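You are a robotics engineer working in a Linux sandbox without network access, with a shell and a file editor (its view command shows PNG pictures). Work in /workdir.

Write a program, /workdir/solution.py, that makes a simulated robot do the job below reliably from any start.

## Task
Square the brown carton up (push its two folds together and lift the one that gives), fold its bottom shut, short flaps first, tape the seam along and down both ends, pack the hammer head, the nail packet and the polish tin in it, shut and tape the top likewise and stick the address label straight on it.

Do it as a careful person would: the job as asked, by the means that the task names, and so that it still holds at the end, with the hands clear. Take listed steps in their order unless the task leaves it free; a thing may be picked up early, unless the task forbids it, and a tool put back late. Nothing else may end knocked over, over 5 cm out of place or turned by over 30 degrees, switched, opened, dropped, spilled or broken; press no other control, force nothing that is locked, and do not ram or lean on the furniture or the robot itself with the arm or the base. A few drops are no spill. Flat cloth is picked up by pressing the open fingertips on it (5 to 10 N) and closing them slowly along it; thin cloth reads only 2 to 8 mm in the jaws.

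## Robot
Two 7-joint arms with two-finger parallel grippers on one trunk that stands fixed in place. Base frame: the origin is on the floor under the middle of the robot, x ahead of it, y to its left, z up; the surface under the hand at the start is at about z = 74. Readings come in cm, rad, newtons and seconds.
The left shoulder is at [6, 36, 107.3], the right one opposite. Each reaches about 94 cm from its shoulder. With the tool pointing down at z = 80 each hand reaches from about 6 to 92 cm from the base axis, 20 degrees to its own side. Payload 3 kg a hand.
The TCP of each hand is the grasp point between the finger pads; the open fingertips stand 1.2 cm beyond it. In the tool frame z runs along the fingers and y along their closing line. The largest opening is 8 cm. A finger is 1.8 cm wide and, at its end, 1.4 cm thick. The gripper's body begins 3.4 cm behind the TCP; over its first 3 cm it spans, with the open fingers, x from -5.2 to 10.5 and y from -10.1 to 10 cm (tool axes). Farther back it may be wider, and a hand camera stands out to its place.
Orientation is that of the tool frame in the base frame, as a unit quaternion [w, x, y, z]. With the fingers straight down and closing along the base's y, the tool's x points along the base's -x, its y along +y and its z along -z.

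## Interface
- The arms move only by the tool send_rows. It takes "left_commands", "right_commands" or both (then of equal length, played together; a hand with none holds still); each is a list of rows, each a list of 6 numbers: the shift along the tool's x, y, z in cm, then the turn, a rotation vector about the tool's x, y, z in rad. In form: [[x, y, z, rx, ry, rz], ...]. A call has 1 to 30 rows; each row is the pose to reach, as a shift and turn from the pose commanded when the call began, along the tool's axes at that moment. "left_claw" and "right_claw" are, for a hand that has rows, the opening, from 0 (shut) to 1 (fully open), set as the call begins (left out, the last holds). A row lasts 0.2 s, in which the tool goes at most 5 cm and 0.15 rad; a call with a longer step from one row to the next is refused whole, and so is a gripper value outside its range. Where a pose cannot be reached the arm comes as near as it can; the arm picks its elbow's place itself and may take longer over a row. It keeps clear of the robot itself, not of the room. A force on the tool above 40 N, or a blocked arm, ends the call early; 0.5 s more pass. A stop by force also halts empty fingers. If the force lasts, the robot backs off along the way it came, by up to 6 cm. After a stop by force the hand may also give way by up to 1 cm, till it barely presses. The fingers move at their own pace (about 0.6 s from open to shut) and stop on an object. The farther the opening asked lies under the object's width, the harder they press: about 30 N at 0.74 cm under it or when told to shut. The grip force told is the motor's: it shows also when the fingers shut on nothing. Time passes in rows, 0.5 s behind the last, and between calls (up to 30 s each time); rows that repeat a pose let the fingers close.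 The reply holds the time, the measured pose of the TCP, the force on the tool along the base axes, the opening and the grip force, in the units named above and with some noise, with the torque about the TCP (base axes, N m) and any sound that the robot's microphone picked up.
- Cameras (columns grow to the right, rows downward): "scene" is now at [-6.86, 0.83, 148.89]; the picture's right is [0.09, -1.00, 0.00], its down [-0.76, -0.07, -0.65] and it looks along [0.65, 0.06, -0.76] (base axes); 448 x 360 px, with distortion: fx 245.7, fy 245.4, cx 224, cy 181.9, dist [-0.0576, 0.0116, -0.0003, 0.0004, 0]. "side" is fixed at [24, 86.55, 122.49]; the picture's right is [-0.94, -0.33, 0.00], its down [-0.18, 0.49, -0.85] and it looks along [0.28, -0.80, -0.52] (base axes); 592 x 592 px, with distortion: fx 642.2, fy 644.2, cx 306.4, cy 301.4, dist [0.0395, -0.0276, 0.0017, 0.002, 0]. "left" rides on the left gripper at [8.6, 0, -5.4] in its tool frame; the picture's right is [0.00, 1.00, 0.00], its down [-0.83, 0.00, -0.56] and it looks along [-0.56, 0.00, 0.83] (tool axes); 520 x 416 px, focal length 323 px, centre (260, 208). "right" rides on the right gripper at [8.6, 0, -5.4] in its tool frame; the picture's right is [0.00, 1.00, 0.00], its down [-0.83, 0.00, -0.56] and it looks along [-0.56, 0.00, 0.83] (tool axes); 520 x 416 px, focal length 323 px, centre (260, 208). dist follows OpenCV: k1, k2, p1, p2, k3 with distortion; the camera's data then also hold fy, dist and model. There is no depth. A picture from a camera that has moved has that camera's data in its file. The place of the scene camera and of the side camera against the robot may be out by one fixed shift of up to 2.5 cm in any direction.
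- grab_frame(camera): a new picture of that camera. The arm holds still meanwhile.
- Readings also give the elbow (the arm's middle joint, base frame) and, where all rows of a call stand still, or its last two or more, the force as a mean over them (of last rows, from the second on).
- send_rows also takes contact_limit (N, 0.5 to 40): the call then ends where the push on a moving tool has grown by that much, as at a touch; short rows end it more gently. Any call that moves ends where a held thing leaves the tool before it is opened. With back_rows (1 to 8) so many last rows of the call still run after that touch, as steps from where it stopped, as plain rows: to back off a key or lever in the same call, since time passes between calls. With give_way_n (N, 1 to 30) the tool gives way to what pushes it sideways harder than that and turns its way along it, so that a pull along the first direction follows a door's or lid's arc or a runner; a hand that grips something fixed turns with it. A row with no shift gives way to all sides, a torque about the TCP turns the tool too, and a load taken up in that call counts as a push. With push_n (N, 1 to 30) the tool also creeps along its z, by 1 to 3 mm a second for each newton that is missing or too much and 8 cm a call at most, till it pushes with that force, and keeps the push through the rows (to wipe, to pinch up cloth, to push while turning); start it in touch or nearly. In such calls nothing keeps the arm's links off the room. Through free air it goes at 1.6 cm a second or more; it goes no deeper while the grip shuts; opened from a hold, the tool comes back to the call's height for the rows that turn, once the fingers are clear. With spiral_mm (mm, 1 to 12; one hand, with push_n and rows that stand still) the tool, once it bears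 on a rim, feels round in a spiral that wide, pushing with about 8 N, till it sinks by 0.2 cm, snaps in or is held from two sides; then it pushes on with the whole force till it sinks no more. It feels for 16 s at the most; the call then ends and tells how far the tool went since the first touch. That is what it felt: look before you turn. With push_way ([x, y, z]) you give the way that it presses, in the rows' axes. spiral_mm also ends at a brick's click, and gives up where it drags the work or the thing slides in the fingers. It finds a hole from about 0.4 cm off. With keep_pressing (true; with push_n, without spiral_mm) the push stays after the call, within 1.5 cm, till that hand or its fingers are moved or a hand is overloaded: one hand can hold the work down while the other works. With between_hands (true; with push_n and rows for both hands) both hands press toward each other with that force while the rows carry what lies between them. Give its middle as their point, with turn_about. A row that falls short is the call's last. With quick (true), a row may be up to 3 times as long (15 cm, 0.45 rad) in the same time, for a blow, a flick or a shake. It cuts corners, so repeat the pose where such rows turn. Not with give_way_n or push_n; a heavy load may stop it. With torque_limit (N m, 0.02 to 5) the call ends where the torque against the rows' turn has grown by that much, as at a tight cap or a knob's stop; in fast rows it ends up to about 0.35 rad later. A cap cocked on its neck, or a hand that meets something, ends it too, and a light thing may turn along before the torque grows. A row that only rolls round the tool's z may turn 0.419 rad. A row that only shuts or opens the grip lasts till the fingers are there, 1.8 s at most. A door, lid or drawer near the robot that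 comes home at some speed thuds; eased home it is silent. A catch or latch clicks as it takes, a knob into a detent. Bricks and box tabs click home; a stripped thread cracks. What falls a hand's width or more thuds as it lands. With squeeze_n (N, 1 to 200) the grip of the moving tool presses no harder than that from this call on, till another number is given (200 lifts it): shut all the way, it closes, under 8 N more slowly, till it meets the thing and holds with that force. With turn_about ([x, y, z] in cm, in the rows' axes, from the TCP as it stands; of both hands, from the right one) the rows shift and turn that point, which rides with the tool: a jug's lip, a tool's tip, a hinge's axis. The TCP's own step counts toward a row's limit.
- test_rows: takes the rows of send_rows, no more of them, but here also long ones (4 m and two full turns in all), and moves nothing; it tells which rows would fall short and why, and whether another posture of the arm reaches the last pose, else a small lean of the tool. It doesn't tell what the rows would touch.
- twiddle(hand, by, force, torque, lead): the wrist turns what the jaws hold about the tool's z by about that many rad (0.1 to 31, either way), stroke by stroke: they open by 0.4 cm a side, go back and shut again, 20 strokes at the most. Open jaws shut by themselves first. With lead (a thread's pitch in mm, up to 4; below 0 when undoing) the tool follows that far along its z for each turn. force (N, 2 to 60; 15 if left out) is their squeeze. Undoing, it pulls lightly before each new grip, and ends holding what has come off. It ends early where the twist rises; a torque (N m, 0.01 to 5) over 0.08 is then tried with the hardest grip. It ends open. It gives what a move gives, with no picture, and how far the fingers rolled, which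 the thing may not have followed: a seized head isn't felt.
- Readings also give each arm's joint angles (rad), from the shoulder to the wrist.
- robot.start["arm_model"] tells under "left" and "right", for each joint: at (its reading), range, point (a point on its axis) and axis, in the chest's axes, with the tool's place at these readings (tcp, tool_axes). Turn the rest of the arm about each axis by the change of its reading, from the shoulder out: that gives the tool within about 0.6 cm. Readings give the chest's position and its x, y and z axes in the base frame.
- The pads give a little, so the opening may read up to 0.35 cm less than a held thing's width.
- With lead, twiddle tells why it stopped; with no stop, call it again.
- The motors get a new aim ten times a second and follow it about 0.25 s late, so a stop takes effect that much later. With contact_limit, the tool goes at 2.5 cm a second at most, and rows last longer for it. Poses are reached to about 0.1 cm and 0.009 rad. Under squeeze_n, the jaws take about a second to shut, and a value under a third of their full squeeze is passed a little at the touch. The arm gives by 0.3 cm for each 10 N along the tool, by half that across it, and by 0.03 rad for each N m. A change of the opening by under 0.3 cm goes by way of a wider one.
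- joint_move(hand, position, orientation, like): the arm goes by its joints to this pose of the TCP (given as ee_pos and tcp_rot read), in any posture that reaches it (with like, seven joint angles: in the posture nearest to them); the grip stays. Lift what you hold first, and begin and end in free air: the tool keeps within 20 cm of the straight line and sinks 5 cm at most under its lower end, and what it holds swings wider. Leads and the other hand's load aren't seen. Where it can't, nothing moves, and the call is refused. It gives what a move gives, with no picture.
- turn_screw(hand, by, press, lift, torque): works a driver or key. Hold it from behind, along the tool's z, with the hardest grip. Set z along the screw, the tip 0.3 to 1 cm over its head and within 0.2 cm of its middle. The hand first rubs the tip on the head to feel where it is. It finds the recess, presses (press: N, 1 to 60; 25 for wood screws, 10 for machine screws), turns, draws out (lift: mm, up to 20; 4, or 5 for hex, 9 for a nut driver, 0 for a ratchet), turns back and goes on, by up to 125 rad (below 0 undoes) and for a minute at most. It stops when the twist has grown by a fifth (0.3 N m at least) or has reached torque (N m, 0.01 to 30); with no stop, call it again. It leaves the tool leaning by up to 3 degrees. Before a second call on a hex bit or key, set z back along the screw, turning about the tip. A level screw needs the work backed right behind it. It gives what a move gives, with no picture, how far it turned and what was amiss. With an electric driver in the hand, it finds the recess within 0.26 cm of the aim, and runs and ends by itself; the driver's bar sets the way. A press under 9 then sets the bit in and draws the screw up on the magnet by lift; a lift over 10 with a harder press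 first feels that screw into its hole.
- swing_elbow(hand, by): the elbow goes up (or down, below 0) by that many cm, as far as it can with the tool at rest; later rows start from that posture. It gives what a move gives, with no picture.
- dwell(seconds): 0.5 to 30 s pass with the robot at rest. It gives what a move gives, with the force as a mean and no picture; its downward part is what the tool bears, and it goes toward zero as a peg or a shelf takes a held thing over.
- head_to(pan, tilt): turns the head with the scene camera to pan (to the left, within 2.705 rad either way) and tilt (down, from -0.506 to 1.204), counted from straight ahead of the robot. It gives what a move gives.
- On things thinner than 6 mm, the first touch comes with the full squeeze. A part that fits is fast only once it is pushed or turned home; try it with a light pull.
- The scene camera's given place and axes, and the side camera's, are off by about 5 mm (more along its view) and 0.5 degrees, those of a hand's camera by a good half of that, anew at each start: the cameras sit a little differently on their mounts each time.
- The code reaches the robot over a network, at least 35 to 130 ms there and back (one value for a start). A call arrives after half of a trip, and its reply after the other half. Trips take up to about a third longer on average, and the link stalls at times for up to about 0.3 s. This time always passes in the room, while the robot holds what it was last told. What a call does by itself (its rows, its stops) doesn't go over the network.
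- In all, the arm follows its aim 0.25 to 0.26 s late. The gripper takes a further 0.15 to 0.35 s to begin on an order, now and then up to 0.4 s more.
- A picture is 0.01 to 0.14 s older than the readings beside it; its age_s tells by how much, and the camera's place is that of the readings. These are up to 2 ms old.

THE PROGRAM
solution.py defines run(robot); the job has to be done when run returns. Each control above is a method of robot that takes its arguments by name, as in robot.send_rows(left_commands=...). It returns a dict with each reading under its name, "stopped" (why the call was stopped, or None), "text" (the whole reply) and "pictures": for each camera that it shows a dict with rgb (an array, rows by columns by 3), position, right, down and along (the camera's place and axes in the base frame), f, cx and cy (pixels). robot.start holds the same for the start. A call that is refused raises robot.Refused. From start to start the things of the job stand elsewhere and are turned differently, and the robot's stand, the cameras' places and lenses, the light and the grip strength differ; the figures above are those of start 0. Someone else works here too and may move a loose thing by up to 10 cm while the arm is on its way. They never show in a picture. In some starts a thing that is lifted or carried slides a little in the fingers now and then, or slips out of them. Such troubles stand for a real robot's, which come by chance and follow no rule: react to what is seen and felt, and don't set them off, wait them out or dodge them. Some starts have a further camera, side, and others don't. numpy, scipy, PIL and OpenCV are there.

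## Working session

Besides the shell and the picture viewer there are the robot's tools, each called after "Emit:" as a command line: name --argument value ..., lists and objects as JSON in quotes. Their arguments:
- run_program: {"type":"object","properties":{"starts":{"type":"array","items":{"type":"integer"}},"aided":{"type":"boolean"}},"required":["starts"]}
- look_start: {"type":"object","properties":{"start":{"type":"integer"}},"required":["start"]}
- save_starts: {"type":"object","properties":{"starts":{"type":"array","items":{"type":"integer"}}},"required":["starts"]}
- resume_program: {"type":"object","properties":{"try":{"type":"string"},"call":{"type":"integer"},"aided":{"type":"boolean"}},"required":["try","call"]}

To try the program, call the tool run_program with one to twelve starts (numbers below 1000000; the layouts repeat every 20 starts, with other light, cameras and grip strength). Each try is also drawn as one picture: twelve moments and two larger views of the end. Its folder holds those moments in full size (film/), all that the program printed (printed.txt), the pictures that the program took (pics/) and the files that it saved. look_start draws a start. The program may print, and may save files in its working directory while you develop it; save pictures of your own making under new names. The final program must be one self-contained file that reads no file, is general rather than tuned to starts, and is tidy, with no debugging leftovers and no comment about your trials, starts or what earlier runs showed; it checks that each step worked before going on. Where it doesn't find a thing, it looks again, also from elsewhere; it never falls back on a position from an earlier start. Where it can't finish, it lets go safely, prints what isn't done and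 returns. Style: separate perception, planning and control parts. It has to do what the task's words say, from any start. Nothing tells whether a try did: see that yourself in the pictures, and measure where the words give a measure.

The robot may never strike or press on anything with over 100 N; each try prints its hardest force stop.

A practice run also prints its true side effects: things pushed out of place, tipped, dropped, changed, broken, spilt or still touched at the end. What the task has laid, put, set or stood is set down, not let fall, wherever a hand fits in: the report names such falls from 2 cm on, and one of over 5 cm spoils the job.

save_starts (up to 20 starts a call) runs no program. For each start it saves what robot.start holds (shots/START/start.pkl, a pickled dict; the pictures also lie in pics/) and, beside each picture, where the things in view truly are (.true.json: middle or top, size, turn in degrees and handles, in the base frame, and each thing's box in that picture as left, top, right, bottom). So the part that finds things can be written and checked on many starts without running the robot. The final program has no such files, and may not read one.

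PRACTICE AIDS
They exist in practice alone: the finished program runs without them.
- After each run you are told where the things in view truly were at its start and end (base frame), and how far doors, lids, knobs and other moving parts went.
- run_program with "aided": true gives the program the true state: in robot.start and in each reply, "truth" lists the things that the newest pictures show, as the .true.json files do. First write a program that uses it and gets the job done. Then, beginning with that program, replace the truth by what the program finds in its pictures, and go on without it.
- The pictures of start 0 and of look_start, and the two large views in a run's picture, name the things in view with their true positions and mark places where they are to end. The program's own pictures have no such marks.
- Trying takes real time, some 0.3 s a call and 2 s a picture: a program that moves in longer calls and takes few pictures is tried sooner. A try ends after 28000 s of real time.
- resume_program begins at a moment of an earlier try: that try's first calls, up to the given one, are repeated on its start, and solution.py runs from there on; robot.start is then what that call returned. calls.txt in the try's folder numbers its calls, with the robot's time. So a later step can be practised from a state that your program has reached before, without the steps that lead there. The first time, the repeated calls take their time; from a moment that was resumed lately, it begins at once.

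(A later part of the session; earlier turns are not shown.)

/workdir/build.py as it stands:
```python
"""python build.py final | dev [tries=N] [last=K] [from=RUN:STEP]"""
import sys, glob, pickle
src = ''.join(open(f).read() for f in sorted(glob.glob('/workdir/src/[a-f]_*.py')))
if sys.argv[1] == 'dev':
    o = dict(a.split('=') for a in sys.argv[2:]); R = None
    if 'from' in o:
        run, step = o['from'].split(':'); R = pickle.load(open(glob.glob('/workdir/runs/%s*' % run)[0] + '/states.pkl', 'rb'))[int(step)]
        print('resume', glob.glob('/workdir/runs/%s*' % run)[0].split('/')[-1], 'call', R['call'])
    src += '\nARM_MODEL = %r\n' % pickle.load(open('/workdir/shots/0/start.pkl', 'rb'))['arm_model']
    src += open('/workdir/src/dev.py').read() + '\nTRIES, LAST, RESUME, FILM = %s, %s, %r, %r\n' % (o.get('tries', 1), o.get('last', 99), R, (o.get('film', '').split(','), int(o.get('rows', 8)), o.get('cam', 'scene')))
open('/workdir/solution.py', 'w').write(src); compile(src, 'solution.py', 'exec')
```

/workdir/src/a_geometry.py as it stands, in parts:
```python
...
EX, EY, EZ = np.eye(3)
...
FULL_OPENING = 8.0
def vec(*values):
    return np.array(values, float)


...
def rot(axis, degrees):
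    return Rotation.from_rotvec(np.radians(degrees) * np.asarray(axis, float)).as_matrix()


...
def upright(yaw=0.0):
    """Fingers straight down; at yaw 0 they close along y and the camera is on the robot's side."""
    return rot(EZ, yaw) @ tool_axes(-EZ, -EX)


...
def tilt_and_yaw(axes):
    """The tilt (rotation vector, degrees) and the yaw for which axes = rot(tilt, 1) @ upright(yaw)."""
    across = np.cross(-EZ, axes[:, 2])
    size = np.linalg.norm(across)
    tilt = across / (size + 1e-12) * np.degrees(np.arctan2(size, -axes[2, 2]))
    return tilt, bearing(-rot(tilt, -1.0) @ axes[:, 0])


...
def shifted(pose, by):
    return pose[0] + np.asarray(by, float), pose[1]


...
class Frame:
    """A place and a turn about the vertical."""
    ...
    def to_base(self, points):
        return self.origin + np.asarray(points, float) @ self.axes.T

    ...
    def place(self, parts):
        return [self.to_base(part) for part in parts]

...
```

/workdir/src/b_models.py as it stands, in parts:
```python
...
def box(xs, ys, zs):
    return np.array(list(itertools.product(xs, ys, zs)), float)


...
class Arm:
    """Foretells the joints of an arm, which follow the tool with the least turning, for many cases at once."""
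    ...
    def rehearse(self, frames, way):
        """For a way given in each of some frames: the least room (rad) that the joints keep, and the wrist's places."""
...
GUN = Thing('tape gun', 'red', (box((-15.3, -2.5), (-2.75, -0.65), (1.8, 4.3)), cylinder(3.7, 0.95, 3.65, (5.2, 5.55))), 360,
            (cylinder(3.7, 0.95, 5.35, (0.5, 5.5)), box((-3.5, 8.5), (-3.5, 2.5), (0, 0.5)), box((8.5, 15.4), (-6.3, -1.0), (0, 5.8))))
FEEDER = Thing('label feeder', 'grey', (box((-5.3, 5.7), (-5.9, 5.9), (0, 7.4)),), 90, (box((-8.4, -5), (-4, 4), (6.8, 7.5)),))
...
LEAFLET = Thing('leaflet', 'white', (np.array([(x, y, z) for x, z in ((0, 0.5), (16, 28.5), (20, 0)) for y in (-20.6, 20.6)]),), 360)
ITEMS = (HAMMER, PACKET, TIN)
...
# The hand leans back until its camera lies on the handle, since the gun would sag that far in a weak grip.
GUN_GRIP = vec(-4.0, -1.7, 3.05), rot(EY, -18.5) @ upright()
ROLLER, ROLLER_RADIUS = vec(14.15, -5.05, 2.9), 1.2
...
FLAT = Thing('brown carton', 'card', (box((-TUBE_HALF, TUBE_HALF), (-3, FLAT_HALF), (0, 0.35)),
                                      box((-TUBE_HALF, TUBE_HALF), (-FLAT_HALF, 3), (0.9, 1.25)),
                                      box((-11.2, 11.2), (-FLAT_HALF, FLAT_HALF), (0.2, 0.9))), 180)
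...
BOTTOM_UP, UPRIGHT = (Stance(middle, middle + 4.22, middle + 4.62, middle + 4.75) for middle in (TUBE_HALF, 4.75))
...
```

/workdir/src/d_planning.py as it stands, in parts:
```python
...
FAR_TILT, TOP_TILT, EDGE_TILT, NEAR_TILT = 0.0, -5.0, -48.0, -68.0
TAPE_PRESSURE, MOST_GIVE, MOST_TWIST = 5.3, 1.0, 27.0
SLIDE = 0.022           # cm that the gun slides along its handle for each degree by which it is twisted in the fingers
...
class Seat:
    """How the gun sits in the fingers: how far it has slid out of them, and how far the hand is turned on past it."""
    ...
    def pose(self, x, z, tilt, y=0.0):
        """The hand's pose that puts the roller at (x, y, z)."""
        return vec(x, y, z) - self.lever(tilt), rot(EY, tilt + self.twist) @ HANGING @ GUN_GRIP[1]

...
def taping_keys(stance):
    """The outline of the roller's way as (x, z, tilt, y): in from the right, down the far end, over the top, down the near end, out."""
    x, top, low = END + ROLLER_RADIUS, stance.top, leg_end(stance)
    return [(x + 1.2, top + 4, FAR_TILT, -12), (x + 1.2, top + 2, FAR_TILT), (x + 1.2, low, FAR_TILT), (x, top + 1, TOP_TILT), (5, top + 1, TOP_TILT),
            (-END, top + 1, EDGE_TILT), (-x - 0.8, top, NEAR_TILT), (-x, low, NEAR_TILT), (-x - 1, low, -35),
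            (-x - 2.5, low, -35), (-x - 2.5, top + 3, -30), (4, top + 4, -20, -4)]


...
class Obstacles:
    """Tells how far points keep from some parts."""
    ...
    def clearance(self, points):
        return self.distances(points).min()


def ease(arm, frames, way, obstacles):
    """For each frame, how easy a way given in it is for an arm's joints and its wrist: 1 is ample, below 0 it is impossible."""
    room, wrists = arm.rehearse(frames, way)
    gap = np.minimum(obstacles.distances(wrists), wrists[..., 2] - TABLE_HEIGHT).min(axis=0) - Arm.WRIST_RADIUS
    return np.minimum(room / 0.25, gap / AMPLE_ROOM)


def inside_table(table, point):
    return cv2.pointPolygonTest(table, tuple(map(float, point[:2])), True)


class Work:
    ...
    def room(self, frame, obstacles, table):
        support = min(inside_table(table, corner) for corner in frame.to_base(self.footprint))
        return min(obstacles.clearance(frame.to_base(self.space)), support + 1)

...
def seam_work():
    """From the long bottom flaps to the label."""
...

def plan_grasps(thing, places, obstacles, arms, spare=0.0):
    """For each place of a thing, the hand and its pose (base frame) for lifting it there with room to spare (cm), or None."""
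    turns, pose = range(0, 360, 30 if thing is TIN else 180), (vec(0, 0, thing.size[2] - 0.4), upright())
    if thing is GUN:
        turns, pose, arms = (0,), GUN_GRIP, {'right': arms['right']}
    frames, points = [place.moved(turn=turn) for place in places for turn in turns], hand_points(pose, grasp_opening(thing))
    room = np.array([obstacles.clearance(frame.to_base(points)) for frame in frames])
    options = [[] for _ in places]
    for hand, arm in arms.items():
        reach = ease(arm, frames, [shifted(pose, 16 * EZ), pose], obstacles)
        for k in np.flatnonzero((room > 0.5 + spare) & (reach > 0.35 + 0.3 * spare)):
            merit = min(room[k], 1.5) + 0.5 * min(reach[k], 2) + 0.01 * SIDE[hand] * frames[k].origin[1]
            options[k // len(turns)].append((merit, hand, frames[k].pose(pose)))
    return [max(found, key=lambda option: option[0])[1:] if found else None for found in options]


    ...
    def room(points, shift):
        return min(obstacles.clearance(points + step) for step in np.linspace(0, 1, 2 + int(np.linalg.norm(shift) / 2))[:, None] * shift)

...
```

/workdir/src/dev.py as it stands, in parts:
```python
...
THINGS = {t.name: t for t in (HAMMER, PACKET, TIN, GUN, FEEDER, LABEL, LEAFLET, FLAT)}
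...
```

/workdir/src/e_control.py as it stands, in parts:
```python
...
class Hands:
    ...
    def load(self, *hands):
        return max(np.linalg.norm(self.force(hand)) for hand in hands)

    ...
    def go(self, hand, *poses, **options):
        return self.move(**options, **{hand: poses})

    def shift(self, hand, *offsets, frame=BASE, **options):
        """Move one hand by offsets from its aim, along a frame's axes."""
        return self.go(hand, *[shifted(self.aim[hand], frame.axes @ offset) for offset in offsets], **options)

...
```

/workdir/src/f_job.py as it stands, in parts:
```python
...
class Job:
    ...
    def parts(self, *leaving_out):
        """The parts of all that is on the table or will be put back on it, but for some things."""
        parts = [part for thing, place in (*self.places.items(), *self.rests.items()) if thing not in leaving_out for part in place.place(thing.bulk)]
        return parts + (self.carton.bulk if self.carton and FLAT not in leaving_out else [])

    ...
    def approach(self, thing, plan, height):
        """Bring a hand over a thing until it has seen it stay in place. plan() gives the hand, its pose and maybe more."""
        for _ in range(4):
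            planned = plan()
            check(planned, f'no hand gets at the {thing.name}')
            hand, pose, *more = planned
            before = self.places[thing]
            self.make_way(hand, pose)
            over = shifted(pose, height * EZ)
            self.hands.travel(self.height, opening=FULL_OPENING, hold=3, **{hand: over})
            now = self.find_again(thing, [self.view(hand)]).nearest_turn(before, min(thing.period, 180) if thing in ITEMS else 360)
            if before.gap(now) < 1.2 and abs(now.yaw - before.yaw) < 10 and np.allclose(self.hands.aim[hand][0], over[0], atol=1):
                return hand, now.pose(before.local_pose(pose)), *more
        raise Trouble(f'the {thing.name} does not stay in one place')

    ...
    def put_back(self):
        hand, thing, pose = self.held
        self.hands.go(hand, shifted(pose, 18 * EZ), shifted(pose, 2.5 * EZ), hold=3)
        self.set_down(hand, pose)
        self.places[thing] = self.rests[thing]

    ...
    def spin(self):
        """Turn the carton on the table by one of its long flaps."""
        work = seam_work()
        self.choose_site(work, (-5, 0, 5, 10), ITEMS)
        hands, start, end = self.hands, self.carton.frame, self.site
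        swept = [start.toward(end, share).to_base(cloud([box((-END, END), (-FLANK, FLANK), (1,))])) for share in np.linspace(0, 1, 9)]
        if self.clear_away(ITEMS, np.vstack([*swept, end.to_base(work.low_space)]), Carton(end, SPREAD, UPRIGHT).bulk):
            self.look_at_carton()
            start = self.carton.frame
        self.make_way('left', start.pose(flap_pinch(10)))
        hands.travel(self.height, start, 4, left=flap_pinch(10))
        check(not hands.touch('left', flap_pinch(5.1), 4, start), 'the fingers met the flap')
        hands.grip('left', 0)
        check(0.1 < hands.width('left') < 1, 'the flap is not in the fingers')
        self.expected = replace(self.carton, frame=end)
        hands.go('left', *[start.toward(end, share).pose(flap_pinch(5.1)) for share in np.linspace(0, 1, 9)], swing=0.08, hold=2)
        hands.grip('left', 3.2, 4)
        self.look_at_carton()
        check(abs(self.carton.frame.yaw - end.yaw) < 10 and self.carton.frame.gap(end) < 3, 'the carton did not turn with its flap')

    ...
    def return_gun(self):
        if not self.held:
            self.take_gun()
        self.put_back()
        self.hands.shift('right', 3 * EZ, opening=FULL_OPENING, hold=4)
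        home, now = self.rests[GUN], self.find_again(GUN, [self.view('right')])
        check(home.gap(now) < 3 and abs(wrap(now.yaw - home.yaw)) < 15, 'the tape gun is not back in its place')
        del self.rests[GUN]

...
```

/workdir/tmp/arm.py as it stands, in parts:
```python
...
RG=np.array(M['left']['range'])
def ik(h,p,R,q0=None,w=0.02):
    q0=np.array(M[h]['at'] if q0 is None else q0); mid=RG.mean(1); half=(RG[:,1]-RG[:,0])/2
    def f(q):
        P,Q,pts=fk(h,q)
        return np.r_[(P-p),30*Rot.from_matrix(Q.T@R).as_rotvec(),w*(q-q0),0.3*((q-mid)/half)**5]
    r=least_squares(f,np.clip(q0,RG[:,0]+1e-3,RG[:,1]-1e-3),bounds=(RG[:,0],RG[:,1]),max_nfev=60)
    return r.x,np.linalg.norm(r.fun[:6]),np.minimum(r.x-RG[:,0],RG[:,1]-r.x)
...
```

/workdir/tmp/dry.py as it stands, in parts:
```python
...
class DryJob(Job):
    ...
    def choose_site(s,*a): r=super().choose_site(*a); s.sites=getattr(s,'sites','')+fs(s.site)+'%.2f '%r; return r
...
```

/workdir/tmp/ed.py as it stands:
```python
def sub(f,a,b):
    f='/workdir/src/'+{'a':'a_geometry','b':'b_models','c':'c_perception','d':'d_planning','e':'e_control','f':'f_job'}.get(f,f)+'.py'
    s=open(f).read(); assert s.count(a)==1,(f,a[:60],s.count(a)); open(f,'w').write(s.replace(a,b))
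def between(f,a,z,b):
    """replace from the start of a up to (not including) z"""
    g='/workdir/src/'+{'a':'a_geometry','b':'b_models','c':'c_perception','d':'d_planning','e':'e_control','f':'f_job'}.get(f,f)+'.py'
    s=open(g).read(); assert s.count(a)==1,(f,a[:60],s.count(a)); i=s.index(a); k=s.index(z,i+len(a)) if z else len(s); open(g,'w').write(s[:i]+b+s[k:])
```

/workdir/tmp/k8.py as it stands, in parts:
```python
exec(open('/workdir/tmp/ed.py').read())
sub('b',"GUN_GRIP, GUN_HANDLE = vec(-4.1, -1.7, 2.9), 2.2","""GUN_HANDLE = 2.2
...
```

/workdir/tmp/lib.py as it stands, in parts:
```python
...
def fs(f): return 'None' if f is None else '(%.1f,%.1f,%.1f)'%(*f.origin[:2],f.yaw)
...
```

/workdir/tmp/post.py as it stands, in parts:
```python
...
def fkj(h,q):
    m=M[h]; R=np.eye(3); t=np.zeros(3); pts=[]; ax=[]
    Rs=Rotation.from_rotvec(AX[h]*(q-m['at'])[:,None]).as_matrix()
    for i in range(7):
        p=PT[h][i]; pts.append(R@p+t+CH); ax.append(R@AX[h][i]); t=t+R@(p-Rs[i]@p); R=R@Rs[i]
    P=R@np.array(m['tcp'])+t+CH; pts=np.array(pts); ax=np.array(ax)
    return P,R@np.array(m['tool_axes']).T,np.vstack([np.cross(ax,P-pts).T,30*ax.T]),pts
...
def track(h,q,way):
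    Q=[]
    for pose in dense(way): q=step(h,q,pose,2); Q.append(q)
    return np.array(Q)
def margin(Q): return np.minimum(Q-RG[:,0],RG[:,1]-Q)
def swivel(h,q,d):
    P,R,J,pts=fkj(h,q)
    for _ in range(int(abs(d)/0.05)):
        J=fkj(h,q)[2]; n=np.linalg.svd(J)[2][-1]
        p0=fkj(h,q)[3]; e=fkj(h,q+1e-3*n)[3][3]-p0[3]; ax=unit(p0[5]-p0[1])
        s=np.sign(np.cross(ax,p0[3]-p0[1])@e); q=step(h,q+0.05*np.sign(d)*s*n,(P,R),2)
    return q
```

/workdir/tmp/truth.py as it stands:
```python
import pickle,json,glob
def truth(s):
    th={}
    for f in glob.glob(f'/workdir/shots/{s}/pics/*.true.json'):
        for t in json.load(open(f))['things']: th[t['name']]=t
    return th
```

```bash
cd /workdir && cat tmp/post.py tmp/arm.py tmp/lib.py; cat > tmp/m1.py <<'E'
exec(open('/workdir/tmp/post.py').read())
LAY=pickle.load(open('/workdir/tmp/layouts.pkl','rb')); S0=pickle.load(open('/workdir/shots/0/start.pkl','rb'))
class Bot: start=S0; Refused=ValueError
for k in map(int,sys.argv[1:]):
    j=Job(Bot); P=LAY[k]; d=P['d']; j.places={THINGS[n]:Frame(vec(*P[n][0],74),P[n][1]) for n in THINGS if n in P and n!='address label'}
    j.table=np.float32(box((33.5+d[0],103+d[0]),(-50+d[1],66+d[1]),(0,))[[0,1,3,2],None,:2])
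    W=seam_work(); r=j.choose_site(W,(-5,0,5,10,15),ITEMS); ob=Obstacles(j.parts(FLAT,*ITEMS))
    print(k,d.round(),fs(j.site),'%.2f'%r,'space %.2f'%(W.room(j.site,ob,j.table)/2.5),'support %.1f'%min(inside_table(j.table,c) for c in j.site.to_base(W.footprint)))
    for t in (LEAFLET,FEEDER,GUN): print('    ',t.name,'%.1f'%Obstacles(j.places[t].place(t.bulk)).clearance(j.site.to_base(W.space)),end='')
    print()
    print('    ',[(h[0],'%.2f'%(j.arms[h].rehearse([j.site],w)[0][0]/.25),'%.2f'%ease(j.arms[h],[j.site],w,ob)[0]) for h,w in W.ways])
E
python tmp/m1.py 13 12 7 19 15
```

```text
exec(open('/workdir/tmp/lib.py').read())
from arm import M,RG,CH,ik
AX={h:unit(np.array(M[h]['axis'])) for h in SIDE}; PT={h:np.array(M[h]['point']) for h in SIDE}
def fkj(h,q):
    m=M[h]; R=np.eye(3); t=np.zeros(3); pts=[]; ax=[]
    Rs=Rotation.from_rotvec(AX[h]*(q-m['at'])[:,None]).as_matrix()
    for i in range(7):
        p=PT[h][i]; pts.append(R@p+t+CH); ax.append(R@AX[h][i]); t=t+R@(p-Rs[i]@p); R=R@Rs[i]
    P=R@np.array(m['tcp'])+t+CH; pts=np.array(pts); ax=np.array(ax)
    return P,R@np.array(m['tool_axes']).T,np.vstack([np.cross(ax,P-pts).T,30*ax.T]),pts
def step(h,q,pose,n=4):
    for _ in range(n):
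        P,R,J,pts=fkj(h,q); e=np.r_[pose[0]-P,30*Rotation.from_matrix(pose[1]@R.T).as_rotvec()]
        q=q+J.T@np.linalg.solve(J@J.T+1.0*np.eye(6),e)
    return q
def dense(way,st=2.0,sw=0.08):
    out=[way[0]]
    for a,b in zip(way,way[1:]):
        r=rotation_between(a[1],b[1]); n=int(max(np.linalg.norm(b[0]-a[0])/st,np.linalg.norm(r)/sw))+1
        out+=[(a[0]+(b[0]-a[0])*t,a[1]@Rotation.from_rotvec(r*t).as_matrix()) for t in np.linspace(0,1,n+1)[1:]]
    return out
def track(h,q,way):
    Q=[]
    for pose in dense(way): q=step(h,q,pose,2); Q.append(q)
    return np.array(Q)
def margin(Q): return np.minimum(Q-RG[:,0],RG[:,1]-Q)
def swivel(h,q,d):
    P,R,J,pts=fkj(h,q)
    for _ in range(int(abs(d)/0.05)):
        J=fkj(h,q)[2]; n=np.linalg.svd(J)[2][-1]
        p0=fkj(h,q)[3]; e=fkj(h,q+1e-3*n)[3][3]-p0[3]; ax=unit(p0[5]-p0[1])
        s=np.sign(np.cross(ax,p0[3]-p0[1])@e); q=step(h,q+0.05*np.sign(d)*s*n,(P,R),2)
    return q
import numpy as np, pickle
from scipy.spatial.transform import Rotation as Rot
from scipy.optimize import least_squares
S=pickle.load(open('/workdir/shots/0/start.pkl','rb')); M=S['arm_model']; CH=np.array([0,0,107.3])
def fk(h,q):
    m=M[h]; R=np.eye(3); t=np.zeros(3); pts=[]
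    for i in range(7):
        p=np.array(m['point'][i]); a=np.array(m['axis'][i]); a=a/np.linalg.norm(a)
        pts.append(R@p+t+CH)
        Ri=Rot.from_rotvec(a*(q[i]-m['at'][i])).as_matrix()
        t=t+R@(p-Ri@p); R=R@Ri
    return R@np.array(m['tcp'])+t+CH, R@np.array(m['tool_axes']).T, np.array(pts)
RG=np.array(M['left']['range'])
def ik(h,p,R,q0=None,w=0.02):
    q0=np.array(M[h]['at'] if q0 is None else q0); mid=RG.mean(1); half=(RG[:,1]-RG[:,0])/2
    def f(q):
        P,Q,pts=fk(h,q)
        return np.r_[(P-p),30*Rot.from_matrix(Q.T@R).as_rotvec(),w*(q-q0),0.3*((q-mid)/half)**5]
    r=least_squares(f,np.clip(q0,RG[:,0]+1e-3,RG[:,1]-1e-3),bounds=(RG[:,0],RG[:,1]),max_nfev=60)
    return r.x,np.linalg.norm(r.fun[:6]),np.minimum(r.x-RG[:,0],RG[:,1]-r.x)
def rep(h,p,R,q0=None,tag=''):
    q,e,m=ik(h,p,R,q0); pts=fk(h,q)[2]
    print('%-22s err %.1f margin %.2f(j%d) q %s elbow %s wrist %s'%(tag,e,m.min(),m.argmin()+1,np.round(q,1),np.round(pts[3]),np.round(pts[4])))
    return q
import sys,time,pickle,glob,os; sys.path.insert(0,'/workdir/tmp')
from pk import *
from truth import truth
exec(''.join(open(f).read() for f in sorted(glob.glob('/workdir/src/[a-f]_*.py'))))
np.set_printoptions(precision=2,suppress=True,linewidth=200)
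def prep(P,n=8):
    V=[View.of(p['cam'],p) for p in P]; C=Cameras(V[:n],74.0); return [C.develop(v) for v in V]
def draw(v,parts,im=None,col=(0,255,0)):
    im=v.rgb.copy() if im is None else im
    c,_=cv2.findContours(silhouette(v,parts),cv2.RETR_LIST,cv2.CHAIN_APPROX_NONE); cv2.drawContours(im,c,-1,col,1); return im
def fs(f): return 'None' if f is None else '(%.1f,%.1f,%.1f)'%(*f.origin[:2],f.yaw)
_d=open('/workdir/src/dev.py').read(); exec(_d[_d.index('THINGS ='):_d.index('def fs')]); exec(_d[_d.index('def unpack_state'):_d.index('class DevHands')])
class _J: pass
def state_of(p):
    j=_J(); unpack_state(j,p['state']); return j
def views_of(run,*calls):
    P=[p for p in pics(run) if p.get('call') in calls]; j=state_of(P[0]); return j,[j.cameras.develop(View.of(p['cam'],p)) for p in P],P
13 [-10. -10.] (44.0,9.0,12.5) -0.06 space 0.08 support 8.8
     leaflet 5.8     label feeder 0.2     tape gun 6.3
     [('l', '0.33', '0.33'), ('r', '2.70', '2.70'), ('r', '-0.06', '-0.06'), ('l', '0.46', '0.46'), ('r', '2.61', '2.61'), ('r', '-0.00', '-0.00'), ('l', '0.42', '0.42'), ('r', '2.34', '2.34'), ('l', '0.86', '0.86'), ('r', '2.70', '2.70'), ('l', '0.68', '0.68'), ('r', '2.54', '2.54'), ('l', '0.86', '0.86'), ('r', '1.93', '1.93'), ('l', '0.35', '0.35')]
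12 [-10.  -5.] (45.0,10.0,12.5) 0.08 space 0.08 support 9.8
     leaflet 1.8     label feeder 0.2     tape gun 2.8
     [('l', '0.40', '0.40'), ('r', '2.88', '2.88'), ('r', '0.10', '0.10'), ('l', '0.52', '0.52'), ('r', '2.80', '2.80'), ('r', '0.16', '0.16'), ('l', '0.53', '0.53'), ('r', '2.52', '2.52'), ('l', '0.92', '0.92'), ('r', '2.88', '2.88'), ('l', '0.78', '0.78'), ('r', '2.72', '2.72'), ('l', '0.92', '0.92'), ('r', '2.10', '2.10'), ('l', '0.57', '0.57')]
7 [ -5. -10.] (53.0,3.0,2.5) 0.08 space 0.08 support 13.8
     leaflet 0.4     label feeder 0.2     tape gun 2.2
     [('l', '1.91', '1.91'), ('r', '2.98', '2.98'), ('r', '0.19', '0.19'), ('l', '1.95', '1.95'), ('r', '2.90', '2.90'), ('r', '0.25', '0.25'), ('l', '2.15', '2.15'), ('r', '2.62', '2.62'), ('l', '2.20', '2.20'), ('r', '2.99', '2.99'), ('l', '2.20', '2.20'), ('r', '2.81', '2.81'), ('l', '1.99', '1.99'), ('r', '2.20', '2.20'), ('l', '1.61', '1.61')]
19 [-10. -10.] (46.0,10.0,12.5) 0.12 space 0.12 support 10.8
     leaflet 1.8     label feeder 0.3     tape gun 6.9
     [('l', '0.52', '0.52'), ('r', '3.00', '3.00'), ('r', '0.14', '0.14'), ('l', '0.63', '0.63'), ('r', '2.92', '2.92'), ('r', '0.21', '0.21'), ('l', '0.65', '0.65'), ('r', '2.64', '2.64'), ('l', '1.01', '1.01'), ('r', '3.00', '3.00'), ('l', '0.90', '0.90'), ('r', '2.83', '2.83'), ('l', '1.01', '1.01'), ('r', '2.16', '2.16'), ('l', '0.64', '0.64')]
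15 [-10. -10.] (47.0,10.0,12.5) 0.19 space 0.40 support 11.8
     leaflet 2.4     label feeder 1.0     tape gun 6.9
     [('l', '0.64', '0.64'), ('r', '3.12', '3.12'), ('r', '0.19', '0.19'), ('l', '0.74', '0.74'), ('r', '3.04', '3.04'), ('r', '0.26', '0.26'), ('l', '0.78', '0.78'), ('r', '2.75', '2.75'), ('l', '1.10', '1.10'), ('r', '3.11', '3.11'), ('l', '1.02', '1.02'), ('r', '2.96', '2.96'), ('l', '1.10', '1.10'), ('r', '2.22', '2.22'), ('l', '0.72', '0.72')]
```

```bash
cd /workdir && cat > tmp/m2.py <<'E'
exec(open('/workdir/tmp/post.py').read())
print(RG.T)
for site in (Frame(vec(44,9,74),12.5),Frame(vec(46,4,74),5),Frame(vec(48,2,74),0),Frame(vec(53,0,74),0)):
  for stance in (BOTTOM_UP,):
    way=[site.pose(Seat().pose(*k)) for k in taping_keys(stance)]
    start=[Frame(vec(47.4,-26.6,74+22),10).pose(GUN_GRIP)]
    q0=ik('right',*start[0],Arm.EASY)[0]
    print(fs(site),q0)
    for sw in (-1.2,-0.9,-0.6,-0.3,0,0.3,0.6,0.9):
        q=swivel('right',q0,sw); Q=track('right',q,start+way); m=margin(Q); k=np.unravel_index(m.argmin(),m.shape)
        pts=np.array([fkj('right',x)[3] for x in Q])
        print('   sw %.1f start %s  margin %.2f j%d at %d/%d q %s elbow %s minz %.0f'%(sw,q.round(1),m.min(),k[1]+1,k[0],len(Q),Q[k[0]].round(1),pts[k[0],3].round(),pts[:,3,2].min()))
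E
python tmp/m2.py
```

```text
[[-2.86 -1.73 -2.86  0.1  -2.86 -0.58 -3.65]
 [ 2.86  1.73  2.86  3.04  2.86  3.12  2.08]]
(44.0,9.0,12.5) [-0.87 -1.08  1.15  2.81  1.27  1.01 -0.83]
   sw -1.2 start [-1.2 -1.8  1.2  2.8  1.6  1.7 -0.9]  margin -0.46 j5 at 68/94 q [ 0.1 -1.2  1.8  3.1  3.3  1.2  0. ] elbow [-25. -32. 116.] minz 102
   sw -0.9 start [-1.1 -1.7  1.2  2.8  1.5  1.6 -0.9]  margin -0.42 j5 at 68/94 q [ 0.1 -1.2  1.7  3.1  3.3  1.3 -0.1] elbow [-24. -31. 119.] minz 107
   sw -0.6 start [-1.  -1.4  1.2  2.8  1.4  1.3 -0.9]  margin -0.36 j5 at 68/94 q [ 0.1 -1.   1.7  3.1  3.2  1.3 -0.2] elbow [-22. -31. 123.] minz 115
   sw -0.3 start [-0.9 -1.2  1.2  2.8  1.4  1.2 -0.9]  margin -0.30 j5 at 68/94 q [ 0.1 -0.9  1.6  3.1  3.2  1.3 -0.3] elbow [-20. -30. 126.] minz 121
   sw 0.0 start [-0.9 -1.1  1.1  2.8  1.3  1.  -0.8]  margin -0.27 j5 at 68/94 q [ 0.1 -0.9  1.5  3.1  3.1  1.3 -0.3] elbow [-19. -30. 128.] minz 125
   sw 0.3 start [-0.8 -0.9  1.1  2.8  1.2  0.9 -0.8]  margin 0.01 j4 at 66/94 q [-1.6  0.4  2.7  3.   2.7  0.9 -1.2] elbow [ 10. -42. 139.] minz 128
   sw 0.6 start [-0.7 -0.8  1.   2.8  1.   0.7 -0.7]  margin 0.01 j4 at 66/94 q [-1.7  0.4  2.8  3.   2.8  0.9 -1.2] elbow [  8. -42. 139.] minz 129
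   sw 0.9 start [-0.5 -0.7  0.8  2.9  0.9  0.6 -0.6]  margin 0.02 j4 at 67/94 q [-1.5  0.4  2.5  3.   2.7  1.  -1.2] elbow [ 11. -41. 139.] minz 127
(46.0,4.0,5.0) [-0.87 -1.08  1.15  2.81  1.27  1.01 -0.83]
   sw -1.2 start [-1.2 -1.8  1.2  2.8  1.6  1.7 -0.9]  margin -0.56 j5 at 69/95 q [ 0.2 -1.3  1.9  3.1  3.4  1.   0.1] elbow [-26. -35. 113.] minz 102
   sw -0.9 start [-1.1 -1.7  1.2  2.8  1.5  1.6 -0.9]  margin -0.54 j5 at 69/95 q [ 0.2 -1.3  1.8  3.1  3.4  1.1  0.1] elbow [-26. -34. 115.] minz 107
   sw -0.6 start [-1.  -1.4  1.2  2.8  1.4  1.3 -0.9]  margin -0.50 j5 at 69/95 q [ 0.2 -1.2  1.7  3.1  3.4  1.1 -0. ] elbow [-25. -33. 118.] minz 115
   sw -0.3 start [-0.9 -1.2  1.2  2.8  1.4  1.2 -0.9]  margin -0.47 j5 at 69/95 q [ 0.2 -1.1  1.7  3.1  3.3  1.1 -0.1] elbow [-23. -32. 122.] minz 120
   sw 0.0 start [-0.9 -1.1  1.1  2.8  1.3  1.  -0.8]  margin -0.44 j5 at 69/95 q [ 0.2 -1.   1.6  3.1  3.3  1.1 -0.2] elbow [-22. -32. 124.] minz 123
   sw 0.3 start [-0.8 -0.9  1.1  2.8  1.2  0.9 -0.8]  margin -0.07 j5 at 66/95 q [-1.7  0.5  2.9  3.1  2.9  0.9 -1.2] elbow [  7. -45. 139.] minz 129
   sw 0.6 start [-0.7 -0.8  1.   2.8  1.   0.7 -0.7]  margin -0.16 j6 at 94/95 q [-0.7  1.6  2.   2.1  1.9 -0.7 -0.5] elbow [ 35. -50. 110.] minz 110
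   sw 0.9 start [-0.5 -0.7  0.8  2.9  0.9  0.6 -0.6]  margin -0.41 j5 at 69/95 q [ 0.2 -0.9  1.6  3.1  3.3  1.1 -0.3] elbow [-21. -32. 126.] minz 124
(48.0,2.0,0.0) [-0.87 -1.08  1.15  2.81  1.27  1.01 -0.83]
   sw -1.2 start [-1.2 -1.8  1.2  2.8  1.6  1.7 -0.9]  margin -0.57 j5 at 70/96 q [ 0.2 -1.4  1.9  3.   3.4  1.   0.2] elbow [-26. -34. 110.] minz 102
   sw -0.9 start [-1.1 -1.7  1.2  2.8  1.5  1.6 -0.9]  margin -0.56 j5 at 70/96 q [ 0.2 -1.3  1.8  3.   3.4  1.   0.1] elbow [-26. -33. 112.] minz 107
   sw -0.6 start [-1.  -1.4  1.2  2.8  1.4  1.3 -0.9]  margin -0.53 j5 at 70/96 q [ 0.1 -1.2  1.8  3.   3.4  1.   0. ] elbow [-25. -32. 116.] minz 115
   sw -0.3 start [-0.9 -1.2  1.2  2.8  1.4  1.2 -0.9]  margin -0.51 j5 at 70/96 q [ 0.1 -1.1  1.7  3.   3.4  1.  -0.1] elbow [-24. -31. 119.] minz 119
   sw 0.0 start [-0.9 -1.1  1.1  2.8  1.3  1.  -0.8]  margin -0.49 j5 at 70/96 q [ 0.1 -1.1  1.7  3.   3.3  1.  -0.2] elbow [-23. -31. 122.] minz 121
   sw 0.3 start [-0.8 -0.9  1.1  2.8  1.2  0.9 -0.8]  margin -0.16 j5 at 67/96 q [-1.8  0.5  2.9  3.   3.   0.9 -1.3] elbow [  7. -44. 139.] minz 129
   sw 0.6 start [-0.7 -0.8  1.   2.8  1.   0.7 -0.7]  margin -0.16 j5 at 67/96 q [-1.7  0.5  2.8  3.   3.   0.9 -1.3] elbow [  8. -44. 139.] minz 129
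   sw 0.9 start [-0.5 -0.7  0.8  2.9  0.9  0.6 -0.6]  margin -0.48 j5 at 70/96 q [ 0.1 -1.   1.7  3.   3.3  1.1 -0.2] elbow [-22. -31. 122.] minz 122
(53.0,0.0,0.0) [-0.87 -1.08  1.15  2.81  1.27  1.01 -0.83]
   sw -1.2 start [-1.2 -1.8  1.2  2.8  1.6  1.7 -0.9]  margin -0.44 j5 at 70/96 q [-0.1 -1.2  1.8  3.1  3.3  1.3  0. ] elbow [-23. -25. 117.] minz 102
   sw -0.9 start [-1.1 -1.7  1.2  2.8  1.5  1.6 -0.9]  margin -0.40 j5 at 70/96 q [-0.1 -1.1  1.7  3.1  3.3  1.3 -0.1] elbow [-22. -25. 120.] minz 107
   sw -0.6 start [-1.  -1.4  1.2  2.8  1.4  1.3 -0.9]  margin -0.34 j5 at 70/96 q [-0.1 -1.   1.6  3.1  3.2  1.3 -0.2] elbow [-20. -24. 124.] minz 115
   sw -0.3 start [-0.9 -1.2  1.2  2.8  1.4  1.2 -0.9]  margin -0.28 j5 at 70/96 q [-0.1 -0.9  1.6  3.1  3.1  1.3 -0.3] elbow [-17. -25. 127.] minz 121
   sw 0.0 start [-0.9 -1.1  1.1  2.8  1.3  1.  -0.8]  margin 0.03 j4 at 68/96 q [-1.7  0.4  2.6  3.   2.7  0.9 -1.2] elbow [  9. -43. 139.] minz 125
   sw 0.3 start [-0.8 -0.9  1.1  2.8  1.2  0.9 -0.8]  margin 0.02 j4 at 68/96 q [-1.8  0.4  2.7  3.   2.8  0.9 -1.2] elbow [  8. -42. 139.] minz 128
   sw 0.6 start [-0.7 -0.8  1.   2.8  1.   0.7 -0.7]  margin -0.22 j6 at 95/96 q [-0.7  1.6  2.   1.9  2.  -0.8 -0.7] elbow [ 35. -51. 109.] minz 109
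   sw 0.9 start [-0.5 -0.7  0.8  2.9  0.9  0.6 -0.6]  margin 0.03 j4 at 68/96 q [-1.7  0.4  2.6  3.   2.7  0.9 -1.2] elbow [  9. -43. 139.] minz 128
```

```bash
cd /workdir && python - <<'E'
exec(open('/workdir/tmp/ed.py').read())
sub('b',"GUN_GRIP = vec(-4.0, -1.7, 3.05), rot(EY, -18.5) @ upright()","GUN_GRIP = vec(-4.0, -1.7, 2.15), rot(EY, -13.5) @ upright()")
sub('d',"TAPE_PRESSURE, MOST_GIVE, MOST_TWIST = 5.3, 1.0, 27.0","TAPE_PRESSURE, MOST_GIVE, MOST_TWIST = 4.9, 1.0, 27.0")
sub('f',"self.choose_site(work, (-5, 0, 5, 10), ITEMS)","self.choose_site(work, (-5, 0, 5, 10, 15), ITEMS)")
E
cat tmp/lg.sh; python build.py dev tries=3 last=6 from=060_start80:6
```

```text
#!/bin/bash
# lg.sh RUN_start from-step [to-step]
awk -v a="$2" -v b="${3:-99}" '/^== /{f=($2>=a && $2<=b)} f' /workdir/runs/$1/log.txt | grep -v ' picture ' | sed -E "s/stopped in row [0-9]+ \(([a-z])[a-z]+ hand\): the force on the tool changed[^[]*(\[[^]]*\])?/TOUCH/; s/the force on the tool passed its limit/FORCE/; s/ \(the readings are from after.*//; s/ send / /; s/  +/ /g; s/heard: //" | cut -c1-${W:-170}
resume 060_start80 call 84
```

```bash
cd /workdir && python - <<'E'
exec(open('/workdir/tmp/ed.py').read())
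sub('d','''def plan_grasps(thing''','''def overlooking(thing, pose, height):
    """The pose from which a hand sees a thing before it goes down to a pose."""
    return pose[0] + height * EZ, upright(tilt_and_yaw(pose[1])[1]) if thing is GUN else pose[1]


def plan_grasps(thing''')
sub('f',"            over = shifted(pose, height * EZ)\n","            over = overlooking(thing, pose, height)\n")
sub('f','''        self.put_back()
        self.hands.shift('right', 3 * EZ, opening=FULL_OPENING, hold=4)
''','''        over = overlooking(GUN, self.held[2], 17)
        self.put_back()
        self.hands.go('right', over, opening=FULL_OPENING, hold=4)
''')
E
python build.py dev tries=3 last=6 from=060_start80:6
```

```text
resume 060_start80 call 84
```

Emit:
resume_program --try "060_start80" --call 84 --aided true

```text
start 80: the program ran to its end; ended at 490 s after 83 calls; force stops 0; side effects: none; picture: runs/066_start80/film.png
truly, at the start (base frame, cm): brown carton middle [51.0, 19.0, 74.2], turned -90.0 degrees; hammer head middle [41.1, 45.2, 75.5], turned -103.0 degrees; brown carton inside top [47.0, 19.0, 81.3], turned -90.0 degrees; nail packet middle [50.7, 35.5, 75.4], turned -49.0 degrees; polish tin middle [45.3, -30.5, 75.6], turned -61.0 degrees; address label middle [61.3, 43.0, 81.5], turned -90.0 degrees; brown carton back bottom flap middle [42.9, 5.0, 75.1], turned to 0.0 degrees (shut 90.0, open 0.0); brown carton right bottom flap middle [43.3, 2.0, 74.4], turned to -0.0 degrees (shut 90.0, open 0.0); brown carton back wall middle [51.0, 5.0, 75.1], turned to 178.0 degrees (shut 90.0, open 0.0); brown carton left bottom flap middle [43.3, 22.0, 74.8], turned to 0.0 degrees (shut 90.0, open 0.0); brown carton front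 bottom flap middle [42.9, 19.0, 74.2], turned to 0.0 degrees (shut 90.0, open 0.0); red tape gun middle [57.4, -16.6, 76.9], turned 10.0 degrees; brown carton left wall middle [51.0, 22.0, 74.8], turned to 2.0 degrees (shut 90.0, open 0.0); brown carton back top flap middle [59.1, 5.0, 75.1], turned to 0.0 degrees (shut 90.0, open 0.0); label feeder middle [65.1, 43.0, 77.7], turned -90.0 degrees; brown carton left top flap middle [58.7, 22.0, 74.8], turned to 0.0 degrees (shut 90.0, open 0.0)
truly, at the end (base frame, cm): brown carton middle [53.5, 5.5, 85.6], turned 7.0 degrees; hammer head middle [41.0, 45.2, 75.5], turned -99.0 degrees; brown carton inside top [52.7, 12.6, 89.6], turned 7.0 degrees; nail packet middle [46.2, 56.8, 75.4], turned -5.0 degrees; polish tin middle [45.3, -30.5, 75.6], turned -61.0 degrees; address label middle [61.3, 43.0, 81.5], turned -90.0 degrees; brown carton right bottom flap middle [59.6, 13.6, 89.5], turned to 95.0 degrees (shut 90.0, open 0.0); brown carton left bottom flap middle [46.4, 11.7, 89.4], turned to 96.0 degrees (shut 90.0, open 0.0); brown carton right wall middle [63.1, 13.8, 85.6], turned to 87.3 degrees (shut 90.0, open 0.0); brown carton back bottom flap middle [52.9, 16.3, 90.2], turned to 90.5 degrees (shut 90.0, open 0.0); brown carton left wall middle [42.9, 11.5, 85.6], turned to 87.3 degrees (shut 90.0, open 0.0); brown carton front bottom flap middle [53.1, 9.0, 90.2], turned to 90.3 degrees (shut 90.0, open 0.0); brown carton back wall middle [52.5, 19.8, 85.6], turned to 92.7 degrees (shut 90.0, open 0.0); brown carton right top flap middle [63.1, 13.8, 77.9], turned to 0.0 degrees (shut 90.0, open 0.0); leaflet middle [85.9, 12.0, 87.3], turned -90.0 degrees; brown carton left top flap middle [42.9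, 11.5, 77.9], turned to 0.0 degrees (shut 90.0, open 0.0)
truly, parts that move: brown carton back bottom flap turns from 90 (shut) to 0 (open) degrees: 0 at the start, 0 to 90.5 on the way, 90.5 at the end; brown carton right bottom flap turns from 90 (shut) to 0 (open) degrees: -0 at the start, -0 to 95.2 on the way, 95 at the end; brown carton back wall turns from 90 (shut) to 0 (open) degrees: 178 at the start, 92.7 to 178 on the way, 92.7 at the end; brown carton left bottom flap turns from 90 (shut) to 0 (open) degrees: 0 at the start, 0 to 96.2 on the way, 96 at the end; brown carton front bottom flap turns from 90 (shut) to 0 (open) degrees: 0 at the start, 0 to 90.5 on the way, 90.3 at the end; brown carton left wall turns from 90 (shut) to 0 (open) degrees: 2 at the start, 2 to 87.3 on the way, 87.3 at the end; brown carton back top flap turns from 90 (shut) to 0 (open) degrees: 0 at the start, -0.2 to 1.9 on the way, 1.9 at the end; brown carton left top flap turns from 90 (shut) to 0 (open) degrees: 0 at the start, 0 to 0 on the way, 0 at the end
call 103 Trying to run the tape gun over the seam: a move was stopped (stopped in row 8 (right hand): the held thing left the tool; the commanded pose is now the measured one).
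tape left 1.0 0.87
tape right 1.0 1.0
done 167
```

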